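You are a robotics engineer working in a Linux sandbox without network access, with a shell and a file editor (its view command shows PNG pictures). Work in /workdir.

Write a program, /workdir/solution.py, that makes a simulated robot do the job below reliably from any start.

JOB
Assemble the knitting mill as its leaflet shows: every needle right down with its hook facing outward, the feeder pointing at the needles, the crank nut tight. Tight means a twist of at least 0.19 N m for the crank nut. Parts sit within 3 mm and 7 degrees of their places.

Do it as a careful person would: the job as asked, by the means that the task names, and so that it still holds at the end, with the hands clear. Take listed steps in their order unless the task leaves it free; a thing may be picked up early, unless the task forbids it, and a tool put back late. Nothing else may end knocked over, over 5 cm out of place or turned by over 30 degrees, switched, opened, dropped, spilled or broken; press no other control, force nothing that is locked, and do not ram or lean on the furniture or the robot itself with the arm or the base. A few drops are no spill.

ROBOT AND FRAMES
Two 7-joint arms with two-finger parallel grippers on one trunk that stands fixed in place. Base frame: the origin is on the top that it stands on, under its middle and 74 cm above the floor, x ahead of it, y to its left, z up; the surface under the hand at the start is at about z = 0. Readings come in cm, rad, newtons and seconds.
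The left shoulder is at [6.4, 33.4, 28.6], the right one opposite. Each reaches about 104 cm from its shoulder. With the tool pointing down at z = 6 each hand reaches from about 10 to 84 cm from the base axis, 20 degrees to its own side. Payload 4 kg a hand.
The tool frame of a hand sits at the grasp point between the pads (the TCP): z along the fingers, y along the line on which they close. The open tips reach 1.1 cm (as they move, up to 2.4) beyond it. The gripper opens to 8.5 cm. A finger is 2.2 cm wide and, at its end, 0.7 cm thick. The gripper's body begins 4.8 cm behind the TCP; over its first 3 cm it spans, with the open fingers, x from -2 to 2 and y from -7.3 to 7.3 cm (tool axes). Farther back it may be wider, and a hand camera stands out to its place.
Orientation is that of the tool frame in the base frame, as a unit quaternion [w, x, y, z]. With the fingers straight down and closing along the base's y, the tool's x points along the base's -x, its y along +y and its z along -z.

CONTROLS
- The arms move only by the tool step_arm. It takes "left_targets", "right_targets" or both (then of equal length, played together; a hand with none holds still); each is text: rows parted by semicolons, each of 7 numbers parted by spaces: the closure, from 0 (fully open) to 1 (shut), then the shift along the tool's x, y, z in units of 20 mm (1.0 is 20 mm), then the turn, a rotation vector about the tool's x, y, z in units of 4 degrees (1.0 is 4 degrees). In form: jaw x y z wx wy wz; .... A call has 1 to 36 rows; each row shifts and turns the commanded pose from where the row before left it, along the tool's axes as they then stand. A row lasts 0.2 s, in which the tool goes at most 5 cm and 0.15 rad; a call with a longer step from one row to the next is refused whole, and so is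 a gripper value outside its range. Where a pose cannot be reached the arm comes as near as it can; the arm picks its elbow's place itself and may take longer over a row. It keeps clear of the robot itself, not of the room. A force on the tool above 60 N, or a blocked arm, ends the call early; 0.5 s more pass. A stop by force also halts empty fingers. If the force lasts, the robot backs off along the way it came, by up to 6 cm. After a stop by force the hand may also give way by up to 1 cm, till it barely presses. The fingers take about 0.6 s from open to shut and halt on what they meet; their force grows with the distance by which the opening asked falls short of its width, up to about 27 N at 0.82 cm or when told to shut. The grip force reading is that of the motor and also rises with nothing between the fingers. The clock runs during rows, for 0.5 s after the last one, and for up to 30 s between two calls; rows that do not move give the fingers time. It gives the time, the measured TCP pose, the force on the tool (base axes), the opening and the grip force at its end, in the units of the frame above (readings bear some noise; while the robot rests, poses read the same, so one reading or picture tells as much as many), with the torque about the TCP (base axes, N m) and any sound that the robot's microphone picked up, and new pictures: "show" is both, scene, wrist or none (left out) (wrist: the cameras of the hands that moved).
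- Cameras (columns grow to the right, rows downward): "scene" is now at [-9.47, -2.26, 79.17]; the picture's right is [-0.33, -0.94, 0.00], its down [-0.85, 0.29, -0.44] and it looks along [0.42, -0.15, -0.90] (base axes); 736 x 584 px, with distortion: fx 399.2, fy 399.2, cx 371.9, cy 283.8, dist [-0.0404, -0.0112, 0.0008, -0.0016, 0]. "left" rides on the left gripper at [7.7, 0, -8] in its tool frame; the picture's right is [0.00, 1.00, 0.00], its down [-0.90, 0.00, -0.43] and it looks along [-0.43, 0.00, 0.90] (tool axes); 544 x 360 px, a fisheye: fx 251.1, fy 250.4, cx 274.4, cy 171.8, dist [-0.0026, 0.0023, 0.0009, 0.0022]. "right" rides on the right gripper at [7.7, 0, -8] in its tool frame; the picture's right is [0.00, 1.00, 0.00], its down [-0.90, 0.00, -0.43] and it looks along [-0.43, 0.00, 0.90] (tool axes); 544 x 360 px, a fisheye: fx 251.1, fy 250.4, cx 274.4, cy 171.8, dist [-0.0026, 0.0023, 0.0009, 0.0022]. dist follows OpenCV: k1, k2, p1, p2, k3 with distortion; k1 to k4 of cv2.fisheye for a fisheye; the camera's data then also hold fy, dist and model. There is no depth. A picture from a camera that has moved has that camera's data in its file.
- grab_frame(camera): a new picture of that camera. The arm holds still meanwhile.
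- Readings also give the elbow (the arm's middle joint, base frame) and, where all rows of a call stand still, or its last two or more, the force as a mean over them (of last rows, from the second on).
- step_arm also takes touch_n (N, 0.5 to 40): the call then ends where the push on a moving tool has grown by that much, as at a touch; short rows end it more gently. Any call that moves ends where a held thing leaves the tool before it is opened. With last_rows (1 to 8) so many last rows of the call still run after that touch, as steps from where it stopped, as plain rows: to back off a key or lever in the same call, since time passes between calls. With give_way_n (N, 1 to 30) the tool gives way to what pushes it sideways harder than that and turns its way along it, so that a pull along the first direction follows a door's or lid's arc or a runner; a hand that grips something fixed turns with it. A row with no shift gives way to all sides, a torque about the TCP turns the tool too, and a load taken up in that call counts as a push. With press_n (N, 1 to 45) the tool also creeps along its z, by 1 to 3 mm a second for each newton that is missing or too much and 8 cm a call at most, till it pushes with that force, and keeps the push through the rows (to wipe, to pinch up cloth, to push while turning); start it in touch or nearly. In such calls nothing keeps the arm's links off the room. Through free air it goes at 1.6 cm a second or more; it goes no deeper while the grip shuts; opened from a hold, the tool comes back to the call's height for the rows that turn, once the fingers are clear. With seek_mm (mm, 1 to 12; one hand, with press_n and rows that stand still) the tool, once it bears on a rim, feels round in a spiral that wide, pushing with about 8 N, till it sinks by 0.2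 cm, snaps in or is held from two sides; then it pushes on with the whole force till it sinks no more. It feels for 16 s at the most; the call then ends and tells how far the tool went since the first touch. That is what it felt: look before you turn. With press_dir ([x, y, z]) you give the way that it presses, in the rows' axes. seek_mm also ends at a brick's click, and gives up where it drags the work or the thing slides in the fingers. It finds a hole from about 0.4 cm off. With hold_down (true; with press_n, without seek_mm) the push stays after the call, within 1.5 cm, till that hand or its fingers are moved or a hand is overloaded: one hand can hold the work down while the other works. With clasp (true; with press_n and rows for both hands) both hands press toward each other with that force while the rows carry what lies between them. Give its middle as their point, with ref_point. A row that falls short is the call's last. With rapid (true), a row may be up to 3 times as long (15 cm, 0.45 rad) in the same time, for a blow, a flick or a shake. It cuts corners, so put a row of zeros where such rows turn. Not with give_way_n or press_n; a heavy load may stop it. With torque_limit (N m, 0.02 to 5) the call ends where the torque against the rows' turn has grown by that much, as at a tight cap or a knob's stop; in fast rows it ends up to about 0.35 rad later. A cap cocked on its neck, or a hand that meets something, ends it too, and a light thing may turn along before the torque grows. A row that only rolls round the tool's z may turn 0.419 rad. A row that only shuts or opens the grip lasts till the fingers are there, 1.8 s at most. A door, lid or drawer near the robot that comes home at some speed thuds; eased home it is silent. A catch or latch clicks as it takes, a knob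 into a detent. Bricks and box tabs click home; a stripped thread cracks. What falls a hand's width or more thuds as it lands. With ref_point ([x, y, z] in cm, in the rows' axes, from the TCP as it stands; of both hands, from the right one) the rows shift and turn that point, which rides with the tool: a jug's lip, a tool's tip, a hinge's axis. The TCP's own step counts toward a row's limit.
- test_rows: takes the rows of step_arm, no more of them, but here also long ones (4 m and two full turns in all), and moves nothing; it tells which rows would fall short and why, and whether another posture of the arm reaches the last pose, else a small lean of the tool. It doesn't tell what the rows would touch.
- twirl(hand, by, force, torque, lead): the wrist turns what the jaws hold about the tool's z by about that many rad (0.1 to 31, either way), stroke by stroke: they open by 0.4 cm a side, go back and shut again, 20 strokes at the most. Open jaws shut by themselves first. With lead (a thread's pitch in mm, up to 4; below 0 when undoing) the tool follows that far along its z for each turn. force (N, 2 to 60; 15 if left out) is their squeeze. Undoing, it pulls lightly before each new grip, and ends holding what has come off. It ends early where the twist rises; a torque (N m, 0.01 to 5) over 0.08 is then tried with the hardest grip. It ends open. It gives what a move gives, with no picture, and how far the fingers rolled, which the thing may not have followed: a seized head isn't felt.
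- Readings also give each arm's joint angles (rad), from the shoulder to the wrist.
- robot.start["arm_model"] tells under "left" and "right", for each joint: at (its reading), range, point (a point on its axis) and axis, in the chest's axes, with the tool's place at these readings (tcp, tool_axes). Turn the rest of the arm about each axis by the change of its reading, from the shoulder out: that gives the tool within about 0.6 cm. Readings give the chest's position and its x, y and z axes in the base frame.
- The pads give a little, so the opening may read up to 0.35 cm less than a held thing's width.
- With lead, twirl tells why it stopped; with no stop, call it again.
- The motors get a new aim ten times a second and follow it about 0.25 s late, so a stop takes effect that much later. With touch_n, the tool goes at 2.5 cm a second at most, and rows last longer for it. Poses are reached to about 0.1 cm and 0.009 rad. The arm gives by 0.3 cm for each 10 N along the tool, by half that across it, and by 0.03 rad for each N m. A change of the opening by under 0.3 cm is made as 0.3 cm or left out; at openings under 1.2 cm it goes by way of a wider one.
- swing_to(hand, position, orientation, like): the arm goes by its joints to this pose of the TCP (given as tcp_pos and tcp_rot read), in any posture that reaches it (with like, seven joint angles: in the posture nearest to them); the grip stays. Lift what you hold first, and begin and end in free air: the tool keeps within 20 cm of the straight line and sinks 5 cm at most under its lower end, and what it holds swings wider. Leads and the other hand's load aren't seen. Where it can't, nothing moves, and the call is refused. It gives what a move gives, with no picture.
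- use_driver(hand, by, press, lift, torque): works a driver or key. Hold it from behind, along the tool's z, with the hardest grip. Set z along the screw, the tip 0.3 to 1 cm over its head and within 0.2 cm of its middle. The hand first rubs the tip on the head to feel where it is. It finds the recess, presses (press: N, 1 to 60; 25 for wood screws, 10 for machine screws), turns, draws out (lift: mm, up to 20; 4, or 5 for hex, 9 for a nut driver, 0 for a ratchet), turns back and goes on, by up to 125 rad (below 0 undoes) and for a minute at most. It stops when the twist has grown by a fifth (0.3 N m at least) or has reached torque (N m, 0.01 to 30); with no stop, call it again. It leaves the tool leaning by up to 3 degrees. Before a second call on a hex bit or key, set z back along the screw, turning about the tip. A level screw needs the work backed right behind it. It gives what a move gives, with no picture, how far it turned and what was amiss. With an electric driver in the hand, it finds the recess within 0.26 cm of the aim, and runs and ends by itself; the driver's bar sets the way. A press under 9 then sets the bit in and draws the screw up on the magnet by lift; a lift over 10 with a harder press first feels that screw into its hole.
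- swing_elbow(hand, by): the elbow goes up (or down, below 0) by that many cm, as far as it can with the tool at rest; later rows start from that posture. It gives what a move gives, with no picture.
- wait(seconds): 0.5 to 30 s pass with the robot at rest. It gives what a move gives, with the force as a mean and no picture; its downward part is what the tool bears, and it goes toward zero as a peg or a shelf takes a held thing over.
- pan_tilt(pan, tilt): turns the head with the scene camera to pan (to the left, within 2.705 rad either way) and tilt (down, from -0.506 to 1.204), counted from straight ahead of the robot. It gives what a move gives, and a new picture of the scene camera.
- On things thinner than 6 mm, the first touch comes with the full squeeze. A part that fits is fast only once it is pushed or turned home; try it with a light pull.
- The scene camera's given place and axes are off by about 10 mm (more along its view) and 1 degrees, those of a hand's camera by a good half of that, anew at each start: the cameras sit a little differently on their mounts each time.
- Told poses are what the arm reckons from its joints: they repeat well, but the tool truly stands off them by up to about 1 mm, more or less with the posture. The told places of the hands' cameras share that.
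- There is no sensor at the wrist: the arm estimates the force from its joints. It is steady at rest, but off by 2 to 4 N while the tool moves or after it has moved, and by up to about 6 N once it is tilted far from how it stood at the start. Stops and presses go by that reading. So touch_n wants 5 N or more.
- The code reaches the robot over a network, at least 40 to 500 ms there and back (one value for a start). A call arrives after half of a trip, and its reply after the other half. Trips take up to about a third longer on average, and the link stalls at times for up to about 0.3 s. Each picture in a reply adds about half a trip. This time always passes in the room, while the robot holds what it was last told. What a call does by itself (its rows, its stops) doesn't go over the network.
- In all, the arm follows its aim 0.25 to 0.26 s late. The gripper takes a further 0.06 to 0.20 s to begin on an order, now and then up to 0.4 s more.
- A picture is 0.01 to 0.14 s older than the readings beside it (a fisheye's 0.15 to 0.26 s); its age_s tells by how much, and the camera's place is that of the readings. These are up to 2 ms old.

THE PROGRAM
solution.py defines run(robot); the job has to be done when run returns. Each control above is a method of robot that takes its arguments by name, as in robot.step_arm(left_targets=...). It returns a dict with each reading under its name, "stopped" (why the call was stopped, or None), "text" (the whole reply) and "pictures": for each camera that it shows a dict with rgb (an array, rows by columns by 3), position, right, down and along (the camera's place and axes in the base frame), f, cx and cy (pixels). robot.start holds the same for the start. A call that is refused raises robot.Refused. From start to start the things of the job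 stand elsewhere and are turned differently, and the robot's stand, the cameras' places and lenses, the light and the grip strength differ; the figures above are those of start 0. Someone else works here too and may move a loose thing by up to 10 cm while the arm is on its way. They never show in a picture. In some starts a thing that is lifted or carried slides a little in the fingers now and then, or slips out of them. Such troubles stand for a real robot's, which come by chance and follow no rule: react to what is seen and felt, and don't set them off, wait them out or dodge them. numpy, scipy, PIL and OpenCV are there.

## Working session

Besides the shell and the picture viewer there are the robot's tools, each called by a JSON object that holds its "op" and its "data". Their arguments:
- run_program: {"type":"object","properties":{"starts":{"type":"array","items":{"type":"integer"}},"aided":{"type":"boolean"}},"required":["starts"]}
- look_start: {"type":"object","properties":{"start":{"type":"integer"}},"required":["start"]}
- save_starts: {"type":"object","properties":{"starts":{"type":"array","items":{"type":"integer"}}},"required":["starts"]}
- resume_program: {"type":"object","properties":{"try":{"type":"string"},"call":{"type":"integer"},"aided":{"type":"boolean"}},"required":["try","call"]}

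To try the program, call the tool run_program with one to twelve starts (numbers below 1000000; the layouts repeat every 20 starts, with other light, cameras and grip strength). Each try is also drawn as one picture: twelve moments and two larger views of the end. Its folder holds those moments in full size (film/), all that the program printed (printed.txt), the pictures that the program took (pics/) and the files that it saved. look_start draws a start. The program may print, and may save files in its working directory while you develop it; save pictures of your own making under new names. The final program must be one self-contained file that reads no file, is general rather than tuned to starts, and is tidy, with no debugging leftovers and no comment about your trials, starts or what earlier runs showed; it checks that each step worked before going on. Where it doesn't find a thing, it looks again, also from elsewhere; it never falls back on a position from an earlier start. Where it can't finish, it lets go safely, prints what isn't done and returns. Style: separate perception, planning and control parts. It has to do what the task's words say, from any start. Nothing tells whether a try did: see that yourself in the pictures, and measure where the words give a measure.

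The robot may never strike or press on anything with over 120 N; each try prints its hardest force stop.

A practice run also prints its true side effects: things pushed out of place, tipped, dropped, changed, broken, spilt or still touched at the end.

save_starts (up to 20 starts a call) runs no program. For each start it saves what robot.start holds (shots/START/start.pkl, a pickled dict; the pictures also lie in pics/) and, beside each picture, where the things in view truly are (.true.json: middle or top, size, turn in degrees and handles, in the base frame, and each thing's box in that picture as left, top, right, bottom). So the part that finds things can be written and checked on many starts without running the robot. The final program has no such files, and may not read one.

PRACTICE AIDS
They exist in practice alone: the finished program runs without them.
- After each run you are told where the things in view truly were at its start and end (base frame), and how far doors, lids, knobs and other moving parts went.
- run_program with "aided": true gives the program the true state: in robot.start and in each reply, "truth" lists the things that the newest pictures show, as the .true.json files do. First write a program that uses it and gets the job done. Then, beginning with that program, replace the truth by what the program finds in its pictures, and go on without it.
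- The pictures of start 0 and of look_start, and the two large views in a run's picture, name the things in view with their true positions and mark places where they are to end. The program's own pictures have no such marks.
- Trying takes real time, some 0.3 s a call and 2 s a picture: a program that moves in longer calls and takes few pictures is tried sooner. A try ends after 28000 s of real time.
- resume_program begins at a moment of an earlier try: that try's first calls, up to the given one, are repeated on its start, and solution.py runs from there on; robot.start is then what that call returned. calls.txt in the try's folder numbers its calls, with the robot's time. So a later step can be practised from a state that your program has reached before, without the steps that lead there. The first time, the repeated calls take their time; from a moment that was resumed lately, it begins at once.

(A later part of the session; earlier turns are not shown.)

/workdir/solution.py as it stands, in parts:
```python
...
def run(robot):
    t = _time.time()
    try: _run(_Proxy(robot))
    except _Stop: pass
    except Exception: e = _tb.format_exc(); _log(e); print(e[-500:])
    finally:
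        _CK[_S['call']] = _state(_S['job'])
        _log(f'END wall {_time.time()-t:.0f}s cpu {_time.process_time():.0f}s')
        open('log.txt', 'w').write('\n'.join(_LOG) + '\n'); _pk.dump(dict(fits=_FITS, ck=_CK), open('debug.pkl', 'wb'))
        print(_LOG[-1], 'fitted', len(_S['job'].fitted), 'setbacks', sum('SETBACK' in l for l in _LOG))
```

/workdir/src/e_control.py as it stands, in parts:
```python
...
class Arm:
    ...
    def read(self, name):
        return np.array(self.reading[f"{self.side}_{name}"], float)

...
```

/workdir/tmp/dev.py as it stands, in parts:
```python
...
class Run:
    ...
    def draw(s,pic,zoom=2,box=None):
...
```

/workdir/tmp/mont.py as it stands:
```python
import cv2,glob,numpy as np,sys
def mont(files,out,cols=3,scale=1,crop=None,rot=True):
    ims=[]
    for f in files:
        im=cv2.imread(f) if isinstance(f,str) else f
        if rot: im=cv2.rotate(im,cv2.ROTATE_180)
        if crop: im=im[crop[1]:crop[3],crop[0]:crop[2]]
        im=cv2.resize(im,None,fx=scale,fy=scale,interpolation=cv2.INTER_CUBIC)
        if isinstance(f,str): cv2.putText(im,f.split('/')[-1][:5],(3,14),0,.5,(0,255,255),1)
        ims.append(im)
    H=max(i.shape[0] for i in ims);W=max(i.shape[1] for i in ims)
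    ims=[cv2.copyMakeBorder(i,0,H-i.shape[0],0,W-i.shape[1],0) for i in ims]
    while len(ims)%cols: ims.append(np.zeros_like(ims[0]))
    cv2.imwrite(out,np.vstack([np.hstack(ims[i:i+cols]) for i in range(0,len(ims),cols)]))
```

{"op": "run_program", "data": {"starts": [100,101,105,115]}}

```text
start 100: the program ran to its end; ended at 97 s after 42 calls; force stops 0; side effects: none; picture: runs/017_start100/film.png
truly, at the start (base frame, cm): cam ring middle [42.1, 17.2, 2.4], turned 105.0 degrees; needle cylinder middle [15.6, 12.1, 3.7], turned 112.0 degrees; mill needle middle [21.5, -34.9, 5.0], turned -90.0 degrees; mill needle middle [21.5, -39.9, 5.0], turned -90.0 degrees; mill needle middle [21.5, -44.9, 5.0], turned -90.0 degrees; mill needle middle [26.0, -34.9, 5.0], turned -90.0 degrees; mill needle middle [26.0, -39.9, 5.0], turned -90.0 degrees; mill needle middle [26.0, -44.9, 5.0], turned -90.0 degrees; mill needle middle [30.5, -34.9, 5.0], turned -90.0 degrees; mill needle middle [30.5, -39.9, 5.0], turned -90.0 degrees; mill needle middle [30.5, -44.9, 5.0], turned -90.0 degrees; mill needle middle [35.0, -34.9, 5.0], turned -90.0 degrees; mill needle middle [35.0, -39.9, 5.0], turned -90.0 degrees; mill needle middle [35.0, -44.9, 5.0], turned -90.0 degrees; feeder mast middle [46.0, -8.4, 6.0], turned -90.0 degrees; yarn feeder middle [43.9, -19.3, 1.7], turned -153.0 degrees
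truly, at the end (base frame, cm): cam ring middle [32.0, -11.4, 5.6], turned 48.0 degrees; needle cylinder middle [15.6, 12.1, 3.7], turned 112.0 degrees; mill needle middle [21.5, -34.9, 5.0], turned -90.0 degrees; mill needle middle [21.5, -39.9, 5.0], turned -90.0 degrees; mill needle middle [21.5, -44.9, 5.0], turned -90.0 degrees; mill needle middle [26.0, -34.9, 5.0], turned -90.0 degrees; mill needle middle [26.0, -39.9, 5.0], turned -90.0 degrees; mill needle middle [26.0, -44.9, 5.0], turned -90.0 degrees; mill needle middle [30.5, -34.9, 5.0], turned -90.0 degrees; mill needle middle [30.5, -39.9, 5.0], turned -90.0 degrees; mill needle middle [30.5, -44.9, 5.0], turned -90.0 degrees; mill needle middle [35.0, -34.9, 5.0], turned -90.0 degrees; mill needle middle [35.0, -39.9, 5.0], turned -90.0 degrees; mill needle middle [35.0, -44.9, 5.0], turned -90.0 degrees; feeder mast middle [46.0, -8.4, 6.0], turned -90.0 degrees; yarn feeder middle [43.9, -19.3, 1.7], turned -153.0 degrees
^^^^^^^^^
  File "solution.py", line 1523, in _mt
    return _mount(s, step)
  File "solution.py", line 1419, in mount
    arm, seat = self.fetch(name, step)
                ~~~~~~~~~~^^^^^^^^^^^^
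  File "solution.py", line 1348, in fetch
    if self.measure_source(arm.look(), name) < 1.0:
       ~~~~~~~~~~~~~~~~~~~^^^^^^^^^^^^^^^^^^
  File "solution.py", line 1338, in measure_source
    raise Setback(f"the {name} is not where it was")
<run_path>.Setback: the needle cylinder is not where it was

  42   96.8 END wall 94s cpu 17s fitted 1 setbacks 1

start 101: the program ran to its end; ended at 207 s after 105 calls; force stops 0; side effects: km nut is still touched; picture: runs/017_start101/film.png
truly, at the start (base frame, cm): cam ring middle [38.1, 34.7, 2.4], turned 57.0 degrees; needle cylinder middle [19.0, 32.3, 3.9], turned -17.0 degrees; mill needle middle [16.5, -19.9, 5.0], turned -90.0 degrees; mill needle middle [16.5, -24.9, 5.0], turned -90.0 degrees; mill needle middle [16.5, -29.9, 5.0], turned -90.0 degrees; mill needle middle [21.0, -19.9, 5.0], turned -90.0 degrees; mill needle middle [21.0, -24.9, 5.0], turned -90.0 degrees; mill needle middle [21.0, -29.9, 5.0], turned -90.0 degrees; mill needle middle [25.5, -19.9, 5.0], turned -90.0 degrees; mill needle middle [25.5, -24.9, 5.0], turned -90.0 degrees; mill needle middle [25.5, -29.9, 5.0], turned -90.0 degrees; mill needle middle [30.0, -19.9, 5.0], turned -90.0 degrees; mill needle middle [30.0, -24.9, 5.0], turned -90.0 degrees; mill needle middle [30.0, -29.9, 5.0], turned -90.0 degrees; feeder mast middle [41.0, 6.6, 6.0], turned -90.0 degrees; yarn feeder middle [41.0, -1.4, 1.7], turned -90.0 degrees
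truly, at the end (base frame, cm): cam ring middle [27.0, 3.6, 5.6], turned -34.0 degrees; needle cylinder middle [27.0, 3.6, 7.7], turned -90.0 degrees; mill needle middle [16.5, -19.9, 5.0], turned -90.0 degrees; mill needle middle [16.5, -24.9, 5.0], turned -90.0 degrees; mill needle middle [16.5, -29.9, 5.0], turned -90.0 degrees; mill needle middle [21.0, -19.9, 5.0], turned -90.0 degrees; mill needle middle [21.0, -24.9, 5.0], turned -90.0 degrees; mill needle middle [21.0, -29.9, 5.0], turned -90.0 degrees; mill needle middle [25.5, -19.9, 5.0], turned -90.0 degrees; mill needle middle [25.5, -24.9, 5.0], turned -90.0 degrees; mill needle middle [25.5, -29.9, 5.0], turned -90.0 degrees; mill needle middle [30.0, -19.9, 5.0], turned -90.0 degrees; mill needle middle [30.0, -24.9, 5.0], turned -90.0 degrees; mill needle middle [30.0, -29.9, 5.0], turned -90.0 degrees; feeder mast middle [41.0, 6.6, 6.0], turned -90.0 degrees; yarn feeder middle [41.0, -1.4, 1.7], turned -90.0 degrees
 Assembly(robot).build()
    ~~~~~~~~~~~~~~~~~~~~~^^
  File "solution.py", line 1433, in build
    self.mount(STEPS[len(self.fitted)])
    ~~~~~~~~~~^^^^^^^^^^^^^^^^^^^^^^^^^
  File "solution.py", line 1523, in _mt
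    return _mount(s, step)
  File "solution.py", line 1420, in mount
    self.insert(arm, step, seat)
    ~~~~~~~~~~~^^^^^^^^^^^^^^^^^
  File "solution.py", line 1401, in insert
    raise Setback(f"the {step.part.name} will not go in")
<run_path>.Setback: the crank nut will not go in

 105  207.4 END wall 220s cpu 20s fitted 3 setbacks 1

start 105: the program ran to its end; ended at 87 s after 28 calls; force stops 0; side effects: none; picture: runs/017_start105/film.png
truly, at the start (base frame, cm): cam ring middle [41.5, 40.1, 2.4], turned -90.0 degrees; needle cylinder middle [18.3, 45.0, 3.9], turned 29.0 degrees; mill needle middle [21.5, -4.9, 5.0], turned -90.0 degrees; mill needle middle [21.5, -9.9, 5.0], turned -90.0 degrees; mill needle middle [21.5, -14.9, 5.0], turned -90.0 degrees; mill needle middle [26.0, -4.9, 5.0], turned -90.0 degrees; mill needle middle [26.0, -9.9, 5.0], turned -90.0 degrees; mill needle middle [26.0, -14.9, 5.0], turned -90.0 degrees; mill needle middle [30.5, -4.9, 5.0], turned -90.0 degrees; mill needle middle [30.5, -9.9, 5.0], turned -90.0 degrees; mill needle middle [30.5, -14.9, 5.0], turned -90.0 degrees; mill needle middle [35.0, -4.9, 5.0], turned -90.0 degrees; mill needle middle [35.0, -9.9, 5.0], turned -90.0 degrees; mill needle middle [35.0, -14.9, 5.0], turned -90.0 degrees; feeder mast middle [46.0, 21.6, 6.0], turned -90.0 degrees; yarn feeder middle [46.0, 13.5, 1.7], turned -90.0 degrees
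truly, at the end (base frame, cm): cam ring middle [43.6, 45.1, 2.4], turned -90.0 degrees; needle cylinder middle [18.3, 45.0, 3.9], turned 29.0 degrees; mill needle middle [21.5, -4.9, 5.0], turned -90.0 degrees; mill needle middle [21.5, -9.9, 5.0], turned -90.0 degrees; mill needle middle [21.5, -14.9, 5.0], turned -90.0 degrees; mill needle middle [26.0, -4.9, 5.0], turned -90.0 degrees; mill needle middle [26.0, -9.9, 5.0], turned -90.0 degrees; mill needle middle [26.0, -14.9, 5.0], turned -90.0 degrees; mill needle middle [30.5, -4.9, 5.0], turned -90.0 degrees; mill needle middle [30.5, -9.9, 5.0], turned -90.0 degrees; mill needle middle [30.5, -14.9, 5.0], turned -90.0 degrees; mill needle middle [35.0, -4.9, 5.0], turned -90.0 degrees; mill needle middle [35.0, -9.9, 5.0], turned -90.0 degrees; mill needle middle [35.0, -14.9, 5.0], turned -90.0 degrees; feeder mast middle [46.0, 21.6, 6.0], turned -90.0 degrees; yarn feeder middle [46.0, 13.6, 1.7], turned -90.0 degrees
^^^^^^^^^^^^^^^^^^^^^^
  File "solution.py", line 1523, in _mt
    return _mount(s, step)
  File "solution.py", line 1419, in mount
    arm, seat = self.fetch(name, step)
                ~~~~~~~~~~^^^^^^^^^^^^
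  File "solution.py", line 1354, in fetch
    arm.take(*self.scene[name], grasp)
    ~~~~~~~~^^^^^^^^^^^^^^^^^^^^^^^^^^
  File "solution.py", line 1117, in take
    raise Setback(f"the fingers did not close on the {part.name}")
<run_path>.Setback: the fingers did not close on the cam ring

  28   87.1 END wall 82s cpu 15s fitted 0 setbacks 1

start 115: the program ran to its end; ended at 182 s after 74 calls; force stops 0; side effects: km cylinder is still touched; picture: runs/017_start115/film.png
truly, at the start (base frame, cm): cam ring middle [44.4, 27.4, 2.4], turned 79.0 degrees; needle cylinder middle [17.7, 20.9, 3.9], turned -84.0 degrees; mill needle middle [21.5, -24.9, 5.0], turned -90.0 degrees; mill needle middle [21.5, -29.9, 5.0], turned -90.0 degrees; mill needle middle [21.5, -34.9, 5.0], turned -90.0 degrees; mill needle middle [26.0, -24.9, 5.0], turned -90.0 degrees; mill needle middle [26.0, -29.9, 5.0], turned -90.0 degrees; mill needle middle [26.0, -34.9, 5.0], turned -90.0 degrees; mill needle middle [30.5, -24.9, 5.0], turned -90.0 degrees; mill needle middle [30.5, -29.9, 5.0], turned -90.0 degrees; mill needle middle [30.5, -34.9, 5.0], turned -90.0 degrees; mill needle middle [35.0, -24.9, 5.0], turned -90.0 degrees; mill needle middle [35.0, -29.9, 5.0], turned -90.0 degrees; mill needle middle [35.0, -34.9, 5.0], turned -90.0 degrees; feeder mast middle [46.0, 1.6, 6.0], turned -90.0 degrees; yarn feeder middle [45.2, -7.9, 1.7], turned 85.0 degrees
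truly, at the end (base frame, cm): cam ring middle [31.9, -1.4, 5.6], turned 21.0 degrees; needle cylinder middle [32.0, -1.4, 10.4], turned -120.0 degrees; mill needle middle [21.5, -24.9, 5.0], turned -90.0 degrees; mill needle middle [21.5, -29.9, 5.0], turned -90.0 degrees; mill needle middle [21.5, -34.9, 5.0], turned -90.0 degrees; mill needle middle [26.0, -24.9, 5.0], turned -90.0 degrees; mill needle middle [26.0, -29.9, 5.0], turned -90.0 degrees; mill needle middle [26.0, -34.9, 5.0], turned -90.0 degrees; mill needle middle [30.5, -24.9, 5.0], turned -90.0 degrees; mill needle middle [30.5, -29.9, 5.0], turned -90.0 degrees; mill needle middle [30.5, -34.9, 5.0], turned -90.0 degrees; mill needle middle [35.0, -24.9, 5.0], turned -90.0 degrees; mill needle middle [35.0, -29.9, 5.0], turned -90.0 degrees; mill needle middle [35.0, -34.9, 5.0], turned -90.0 degrees; feeder mast middle [46.0, 1.6, 6.0], turned -90.0 degrees; yarn feeder middle [45.2, -7.9, 1.7], turned 85.0 degrees
bly(robot).build()
    ~~~~~~~~~~~~~~~~~~~~~^^
  File "solution.py", line 1433, in build
    self.mount(STEPS[len(self.fitted)])
    ~~~~~~~~~~^^^^^^^^^^^^^^^^^^^^^^^^^
  File "solution.py", line 1523, in _mt
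    return _mount(s, step)
  File "solution.py", line 1420, in mount
    self.insert(arm, step, seat)
    ~~~~~~~~~~~^^^^^^^^^^^^^^^^^
  File "solution.py", line 1401, in insert
    raise Setback(f"the {step.part.name} will not go in")
<run_path>.Setback: the needle cylinder will not go in

  74  181.9 END wall 193s cpu 20s fitted 1 setbacks 1
```

```bash
cd /workdir; sed -i 's/print(e\[-500:\])/print(e[-120:])/' tmp/debug_addon.py; for s in 100 115; do echo == $s; ./lg 017_start$s | grep -v "^0 find\|fit p. base" | cut -c1-125; done
```

```text
== 100
11 mount d[.75 -.44 -.23 -.68 -.34 -.22] base (31.97 -11.41 4.30 y0.2 t0.0) misfit 1.3
20 mount d[.02 .07 .32 .06 .07 .04] base (32.00 -11.44 4.30 y-.2 t0.0) misfit .7
22 find p1 needle rack none
22 find p2 needle rack q0.90 n122 (28.31 -39.86 1.21 y0.1 t0.0) 
22 find p3 needle rack q0.84 n100 (28.42 -39.94 1.13 y0.4 t0.0) 
22 find p4 needle rack q0.90 n110 (28.27 -39.91 1.21 y0.1 t0.0) 
22 find p5 needle rack none
22 find p6 needle rack q0.94 n134 (28.12 -39.90 1.13 y-.3 t0.0) 
22 find p7 needle rack q0.93 n137 (28.11 -39.92 1.20 y-.3 t0.0) 
22 find p8 needle rack q0.93 n61 (27.93 -39.84 1.11 y-.2 t0.0) 
22 find p1 cyl q0.40 n235 (15.01 13.57 -.17 y-45.1 t0.0) 
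22 find p2 cyl q0.43 n167 (14.55 13.21 -.22 y17.5 t0.0) 
22 find p3 cyl q0.68 n50 (14.20 12.61 -.10 y-10.3 t0.0) 
22 find p4 cyl q0.54 n91 (14.63 12.98 -.01 y-8.1 t0.0) 
22 find p5 cyl q0.46 n72 (16.66 14.06 1.18 y38.9 t0.0) 
22 find p6 cyl q0.57 n159 (15.41 11.83 1.49 y54.2 t0.0) 
22 find p7 cyl none
22 find p8 cyl q0.36 n245 (14.37 11.93 -.71 y20.4 t0.0) 
22 find p1 cam ring q0.90 n143 (41.99 17.27 1.01 y-.0 t0.0) 
22 find p2 cam ring q0.96 n179 (42.05 17.32 .97 y-.1 t0.0) 
22 find p3 cam ring none
22 find p4 cam ring none
22 find p5 cam ring q0.94 n120 (42.23 17.20 .94 y-.0 t0.0) 
22 find p6 cam ring q0.96 n96 (42.21 17.12 1.09 y0.0 t0.0) 
22 find p7 cam ring none
22 find p8 cam ring q0.96 n166 (42.10 17.13 .96 y0.0 t0.0) 
22 find p1 crank q0.93 n74 (45.97 -29.39 1.07 y53.8 t0.0) 
22 find p2 crank none
22 find p3 crank q0.91 n74 (46.11 -29.36 1.06 y54.3 t0.0) 
22 find p4 crank none
22 find p5 crank q0.82 n39 (45.94 -29.54 1.08 y53.2 t0.0) 
22 find p6 crank q0.70 n23 (44.99 -28.90 1.10 y-41.9 t0.0) 
22 find p7 crank q0.83 n18 (45.86 -29.54 1.13 y53.1 t0.0) 
22 find p8 crank q0.89 n44 (45.69 -29.40 1.13 y52.9 t0.0) 
22 find p1 yarn feeder q0.96 n45 (44.75 -18.74 1.07 y-152.1 t0.0) 
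22 find p2 yarn feeder q1.00 n16 (44.77 -18.76 1.01 y-152.5 t0.0) 
22 find p2 yarn feeder q1.00 n16 (44.77 -18.76 1.01 y-152.5 t0.0) 
22 find p3 yarn feeder q1.00 n53 (44.81 -18.71 1.01 y-151.9 t0.0) 
22 find p4 yarn feeder q1.00 n32 (44.79 -18.84 .99 y-153.0 t0.0) 
22 find p5 yarn feeder q0.98 n48 (44.79 -18.87 1.04 y-152.7 t0.0) 
22 find p6 yarn feeder q0.93 n28 (44.75 -18.85 1.07 y-152.6 t0.0) 
22 find p7 yarn feeder q0.96 n50 (44.75 -18.88 1.10 y-152.3 t0.0) 
22 find p8 yarn feeder q0.88 n33 (44.56 -18.75 1.11 y-152.7 t0.0) 
22 find p1 crank nut q0.95 n20 (43.70 -38.49 1.10 y-.0 t0.0) 
22 find p2 crank nut none
22 find p3 crank nut q1.00 n22 (43.74 -38.65 1.09 y-.0 t0.0) 
22 find p4 crank nut q0.89 n18 (43.52 -38.59 1.08 y0.0 t0.0) 
22 find p5 crank nut none
22 find p6 crank nut q0.88 n26 (43.39 -38.69 1.20 y-.0 t0.0) 
22 find p7 crank nut q1.00 n23 (43.52 -38.87 1.13 y-.0 t0.0) 
22 find p8 crank nut q0.86 n14 (43.23 -38.81 1.08 y0.0 t0.0) 
22 find p1 mast holder q0.89 n65 (45.95 -8.37 1.07 y-.0 t0.0) 
22 find p2 mast holder q0.84 n69 (45.96 -8.36 1.03 y0.4 t0.0) 
22 find p3 mast holder q1.00 n25 (45.92 -8.28 1.08 y0.4 t0.0) 
22 find p4 mast holder none
22 find p5 mast holder q0.80 n74 (46.00 -8.48 1.09 y-.0 t0.0) 
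22 find p6 mast holder none
22 find p7 mast holder q0.97 n68 (45.98 -8.50 1.15 y-.2 t0.0) 
22 find p8 mast holder q0.86 n43 (45.82 -8.36 1.18 y-.5 t0.0) 
22 == CHECKPOINT step 0 cam ring
22 plan cam ring left w1.0 lean0 at [35.8 17.3 4.5] cam[.0 1.0] seat-60 2.9s
25 track p9 cam ring q0.87 n352 (42.16 17.11 1.09 y-3.8 t0.0) d[.10 -.21 -.01 0 0 -3.68]
25 fit p9 cam ring q0.87 n352 (42.16 17.10 1.07 y-4.0 t0.1) d[.01 0 -.02 -.04 .05 -.26]
33 held p10 cam ring q0.98 n368 (31.85 -11.44 5.97 y-61.2 t0.5) d[-.01 .02 -.04 .29 .14 1.05]
33 track p10 base q0.83 n430 (31.97 -11.46 4.30 y-.2 t0.0) d[-.03 -.01 0 0 0 .08]
38 fit p11 cam ring q0.94 n290 (32.00 -11.50 4.30 y-60.1 t0.2) d[.03 -.05 -.01 .15 -.07 .03]
38 == CHECKPOINT step 1 cyl
38 plan cyl right w1.97 lean0 at [18.8 11.8 5.6] cam[.2 1.0] seat-90 1.0s
42 track p12 cyl q0.29 n465 (14.85 11.82 0 y-8.3 t0.0) d[.65 -.78 0 0 0 2.07]
42 find p12 cyl q0.35 n455 (14.82 11.79 -.34 y-6.0 t0.0) 
42 fit p12 cyl q0.37 n436 (14.90 11.69 -.48 y-5.5 t2.6) d[.08 -.10 -.14 -1.31 -2.21 .44]
42 SETBACK the cyl is not where it was
42 Traceback (most recent call last):
42 END wall 94s cpu 17s
== 115
11 mount d[.12 .52 .68 -.54 .28 .11] base (31.98 -1.37 4.30 y-.2 t0.0) misfit 1.1
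20 mount d[.72 .80 .46 .29 .14 0] base (31.94 -1.43 4.30 y-.1 t0.0) misfit 1.3
22 find p1 needle rack none
22 find p2 needle rack q0.94 n102 (28.20 -29.85 1.18 y-.1 t0.0) 
22 find p3 needle rack q0.86 n107 (28.09 -29.84 1.19 y-.2 t0.0) 
22 find p4 needle rack q0.94 n114 (28.16 -29.84 1.21 y-.1 t0.0) 
22 find p5 needle rack none
22 find p6 needle rack q0.89 n158 (28.17 -29.89 1.20 y-.0 t0.0) 
22 find p7 needle rack q0.92 n98 (28.13 -29.86 1.19 y0.0 t0.0) 
22 find p8 needle rack q0.87 n38 (24.54 -31.71 1.11 y90.0 t0.0) 
22 find p8 needle rack q0.59 n58 (56.24 61.16 .04 y-.3 t0.0) 
22 find p1 cyl q0.89 n185 (17.68 21.12 1.04 y65.9 t0.0) 
22 find p2 cyl q0.94 n117 (17.66 21.17 .96 y-54.1 t0.0) 
22 find p3 cyl q0.98 n62 (17.58 21.08 .96 y-53.8 t0.0) 
22 find p4 cyl q0.76 n76 (17.54 21.15 .91 y28.4 t0.0) 
22 find p5 cyl q0.72 n39 (17.64 21.07 1.13 y26.3 t0.0) 
22 find p6 cyl q0.87 n141 (17.47 21.20 .88 y5.8 t0.0) 
22 find p7 cyl none
22 find p8 cyl q0.87 n159 (17.57 20.88 1.00 y5.9 t0.0) 
22 find p1 cam ring q0.94 n96 (44.50 27.44 1.05 y0.0 t0.0) 
22 find p2 cam ring q0.92 n179 (44.50 27.44 1.02 y-.0 t0.0) 
22 find p3 cam ring none
22 find p4 cam ring none
22 find p5 cam ring q0.91 n66 (44.39 27.29 1.11 y-.1 t0.0) 
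22 find p6 cam ring none
22 find p7 cam ring none
22 find p8 cam ring q0.97 n182 (44.30 27.34 1.01 y-.0 t0.0) 
22 find p1 crank q0.86 n56 (48.78 -18.97 1.12 y134.3 t0.0) 
22 find p2 crank none
22 find p3 crank none
22 find p4 crank none
22 find p5 crank none
22 find p6 crank none
22 find p7 crank none
22 find p8 crank q0.80 n30 (48.96 -18.62 1.12 y140.9 t0.0) 
22 find p1 yarn feeder q0.96 n52 (45.03 -8.97 1.13 y85.4 t0.0) 
22 find p2 yarn feeder none
22 find p3 yarn feeder q0.98 n52 (45.01 -9.00 1.07 y85.1 t0.0) 
22 find p4 yarn feeder q0.95 n22 (45.02 -9.05 1.06 y84.5 t0.0) 
22 find p5 yarn feeder q0.96 n52 (45.03 -9.04 1.05 y85.3 t0.0) 
22 find p6 yarn feeder none
22 find p7 yarn feeder q0.98 n52 (45.05 -9.05 1.03 y85.2 t0.0) 
22 find p8 yarn feeder q1.00 n32 (44.85 -9.00 1.14 y85.5 t0.0) 
22 find p1 crank nut none
22 find p2 crank nut none
22 find p3 crank nut q1.00 n17 (42.28 -28.18 1.08 y-.0 t0.0) 
22 find p4 crank nut q0.89 n18 (42.24 -27.94 1.07 y0.0 t0.0) 
22 find p5 crank nut none
22 find p6 crank nut q0.85 n26 (42.25 -28.04 1.20 y-.0 t0.0) 
22 find p7 crank nut q1.00 n22 (42.30 -28.20 1.14 y0.0 t0.0) 
22 find p8 crank nut q0.38 n13 (42.61 -27.69 1.15 y-.2 t0.0) 
22 find p1 mast holder q0.83 n58 (45.99 1.61 1.12 y-.2 t0.0) 
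22 find p2 mast holder q0.84 n73 (46.02 1.59 1.04 y0.2 t0.0) 
22 find p3 mast holder q1.00 n13 (45.97 1.58 1.09 y-.8 t0.0) 
22 find p4 mast holder none
22 find p5 mast holder q0.85 n75 (45.90 1.52 1.16 y1.2 t0.0) 
22 find p6 mast holder none
22 find p7 mast holder q0.91 n67 (45.94 1.56 1.11 y0.1 t0.0) 
22 find p8 mast holder q0.75 n52 (45.80 1.56 1.15 y0.3 t0.0) 
22 == CHECKPOINT step 0 cam ring
22 plan cam ring left w1.0 lean0 at [38.0 27.3 4.5] cam[-.0 -1.0] seat-60 1.8s
25 track p9 cam ring q0.85 n332 (44.34 27.38 1.09 y-2.8 t0.0) d[.04 .05 -.01 0 0 -2.81]
25 fit p9 cam ring q0.85 n333 (44.35 27.38 1.09 y-5.8 t0.1) d[0 -.01 -.01 -.12 .03 -3.00]
33 held p10 cam ring q0.97 n348 (31.77 -1.50 6.00 y-61.6 t0.1) d[0 .04 -.01 -.03 .07 1.51]
33 track p10 base q0.67 n486 (31.89 -1.39 4.31 y0.2 t0.0) d[-.05 .04 .01 0 0 .27]
38 fit p11 cam ring q0.95 n277 (31.84 -1.44 4.32 y-59.8 t0.1) d[-.05 -.05 .02 -.01 .07 .01]
38 == CHECKPOINT step 1 cyl
38 plan cyl right w1.97 lean0 at [18.1 16.5 6.7] cam[1.0 .1] seat-90
42 track p12 cyl q0.75 n502 (17.67 20.89 1.09 y-54.1 t0.0) d[.01 -.28 -.01 0 0 .09]
42 fit p12 cyl q0.77 n502 (17.67 20.90 1.04 y-54.1 t0.2) d[0 .01 -.04 -.05 -.20 -.03]
50 held p13 cyl q0.73 n459 (24.97 2.51 8.07 y-90.1 t0.0) d[-.01 .02 0 -.10 .31 .37]
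50 track p13 base q0.82 n314 (31.97 -1.45 4.30 y-.1 t0.0) d[.08 -.06 0 0 0 -.21]
55 held p14 cyl q0.74 n455 (31.95 -1.49 7.68 y-90.1 t0.1) d[.01 .01 .05 .08 -.02 -.02]
55 track p14 base q0.77 n269 (31.97 -1.45 4.30 y-.1 t0.0) d[0 0 0 0 0 -.08]
59 held p15 cyl q0.76 n456 (31.97 -1.45 7.61 y-90.1 t0.1) d[0 0 .03 .04 -.07 0]
59 track p15 base q0.76 n272 (32.00 -1.41 4.30 y-.2 t0.0) d[.03 .04 0 0 0 -.03]
63 held p16 cyl q0.74 n456 (31.96 -1.40 7.61 y-90.1 t0.0) d[0 0 .05 .07 .09 -.01]
63 track p16 base q0.75 n274 (32.00 -1.40 4.30 y-.2 t0.0) d[0 0 0 0 0 -.04]
67 held p17 cyl q0.75 n455 (31.96 -1.39 7.61 y-90.1 t0.1) d[0 0 .03 .04 -.03 .02]
67 track p17 base q0.76 n275 (31.99 -1.40 4.30 y-.2 t0.0) d[-.01 0 0 0 0 .01]
71 held p18 cyl q0.74 n455 (31.97 -1.40 7.80 y-90.1 t0.1) d[0 0 .03 -.01 .02 -.02]
71 track p18 base q0.75 n276 (32.00 -1.41 4.30 y-.2 t0.0) d[.01 -.01 0 0 0 .02]
74 SETBACK the cyl will not go in
74 Traceback (most recent call last):
74 END wall 193s cpu 20s
```

```bash
cd /workdir && cat > tmp/t22.py <<'EOF'
exec(open('/workdir/tmp/dev.py').read())
a=Run('017_start100'); b=Run('017_start115')
g=lambda im:(255*(im/255.)**.7).astype(np.uint8)
mont([g(a.draw(12,1)),g(b.draw(12,1)),g(b.draw(13,1)),g(b.draw(14,1))],'tmp/v023.png',cols=2,rot=False)
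EOF
python tmp/t22.py; ./lg 017_start101 60 200 all | cut -c1-130 | tail -42; ./lg 017_start105 22 200 all | grep -v "^22 find" | cut -c1-130
```

```text
74 track p18 crank nut q0.80 n50 (41.04 -21.80 1.10 y-.2 t0.0) d[-.04 .29 0 0 0 -.18]
74 fit p18 crank nut q0.90 n49 (40.98 -21.71 1.42 y-.2 t1.5) d[-.06 .09 .32 -1.53 -.13 .03]
75 . step_ r  [41.01 -21.83 7.86] F[0 -0 3] op3.64  
76 . step_ r {'touch_n': 8} [40.96 -21.83 3.91] F[1 -2 -0] op3.64  
77 . step_ r  [41.10 -21.83 3.93] F[0 -2 -0] op2.48  
78 . step_ r  [41.01 -21.78 7.90] F[1 -0 -0] op2.48  
79 . step_ r  [41.03 -21.80 12.08] F[0 -1 -2] op2.48  
80 . swing r  [27.01 -9.25 11.97] F[1 -1 2] op2.48  
81 . step_ r  [27.07 -9.23 11.79] F[0 -1 2] op2.48  
82 held p19 crank nut q0.81 n62 (27.13 -9.23 9.01 y60.1 t1.2) d[-.10 .01 -.05 .04 -1.14 0]
82 track p19 base q0.84 n206 (26.92 3.56 4.30 y0.1 t0.0) d[-.05 .01 0 0 0 .08]
83 . step_ r  [26.91 -9.23 10.99] F[0 -1 1] op2.48  
84 . step_ r {'press_n': 10} [26.95 -9.18 10.57] F[-1 -2 10] op2.48  
85 . step_ r  [26.91 -9.20 11.61] F[-1 -1 -0] op2.48  
86 held p20 crank nut q0.85 n62 (26.98 -9.20 8.79 y60.0 t1.4) d[-.04 0 -.05 .07 -1.16 0]
86 track p20 base q0.87 n209 (26.92 3.59 4.31 y0.1 t0.0) d[0 .03 0 0 0 .04]
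87 . step_ r  [26.95 -9.21 11.00] F[-2 -0 0] op2.48  
88 . step_ r {'press_n': 10} [26.93 -9.20 10.58] F[-2 -2 9] op2.48  
89 . step_ r  [26.91 -9.23 11.57] F[-1 -1 -1] op2.48  
90 held p21 crank nut q0.84 n62 (26.95 -9.22 8.74 y60.1 t1.2) d[-.01 0 -.05 .04 -1.03 0]
90 track p21 base q0.89 n204 (26.89 3.54 4.31 y0.1 t0.0) d[-.02 -.05 0 0 0 0]
91 . step_ r  [26.93 -9.20 10.99] F[-0 0 1] op2.48  
92 . step_ r {'press_n': 10} [26.95 -9.20 10.59] F[-1 -2 10] op2.48  
93 . step_ r  [26.89 -9.27 11.58] F[1 -1 -0] op2.48  
94 held p22 crank nut q0.85 n62 (26.89 -9.26 8.74 y60.1 t0.9) d[0 0 -.06 0 -.73 0]
94 track p22 base q0.90 n200 (26.92 3.54 4.31 y0.0 t0.0) d[.03 0 0 0 0 -.06]
95 . step_ r  [26.99 -9.25 11.04] F[-0 -1 1] op2.48  
96 . step_ r {'press_n': 10} [26.94 -9.26 10.58] F[-1 -2 10] op2.48  
97 . step_ r  [26.90 -9.29 11.61] F[2 -1 0] op2.48  
98 held p23 crank nut q0.84 n63 (26.87 -9.28 8.78 y60.1 t0.5) d[0 0 -.05 .02 -.38 0]
98 track p23 base q0.88 n201 (26.91 3.56 4.31 y0.1 t0.0) d[-.01 .02 0 0 0 .05]
99 . step_ r  [26.97 -9.27 11.00] F[1 -1 2] op2.48  
100 . step_ r {'press_n': 10} [26.96 -9.24 10.60] F[-1 -2 10] op2.48  
101 . step_ r  [26.94 -9.23 11.60] F[1 -1 -1] op2.48  
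102 held p24 crank nut q0.78 n63 (26.90 -9.23 8.75 y60.1 t0.4) d[-.01 0 -.05 .03 -.34 .01]
102 track p24 base q0.81 n204 (26.91 3.57 4.31 y0.0 t0.0) d[0 .01 0 0 0 -.05]
103 . step_ r  [26.97 -9.23 11.05] F[0 -2 1] op2.48  
104 . step_ r {'press_n': 10} [26.99 -9.20 10.59] F[0 -3 11] op2.48  
105 . step_ r  [26.94 -9.25 11.62] F[1 -2 0] op2.48  
105 SETBACK the crank nut will not go in
105 Traceback (most recent call last):
105 END wall 220s cpu 20s
22 == CHECKPOINT step 0 cam ring
22 plan cam ring left w1.0 lean0 at [38.4 34.7 4.5] cam[.9 -.5] seat0 1.2s
23 . swing l  [38.40 34.68 10.50] F[1 1 0] op8.51  
24 . step_ l  [38.41 34.68 10.51] F[1 1 0] op2.17  
25 track p9 cam ring q0.86 n380 (41.53 40.11 1.10 y-.9 t0.0) d[0 0 0 0 0 -.92]
25 fit p9 cam ring q0.85 n378 (41.53 40.11 1.10 y-.2 t0.0) d[0 0 0 .04 0 .67]
26 . step_ l  [38.28 34.67 8.51] F[0 -1 0] op2.17  
27 . step_ l {'touch_n': 8} [38.28 34.68 4.55] F[1 0 1] op2.17  
28 . step_ l  [38.29 34.68 4.57] F[1 0 0] op0.0  
28 SETBACK the fingers did not close on the cam ring
28 Traceback (most recent call last):
28 END wall 82s cpu 15s
```

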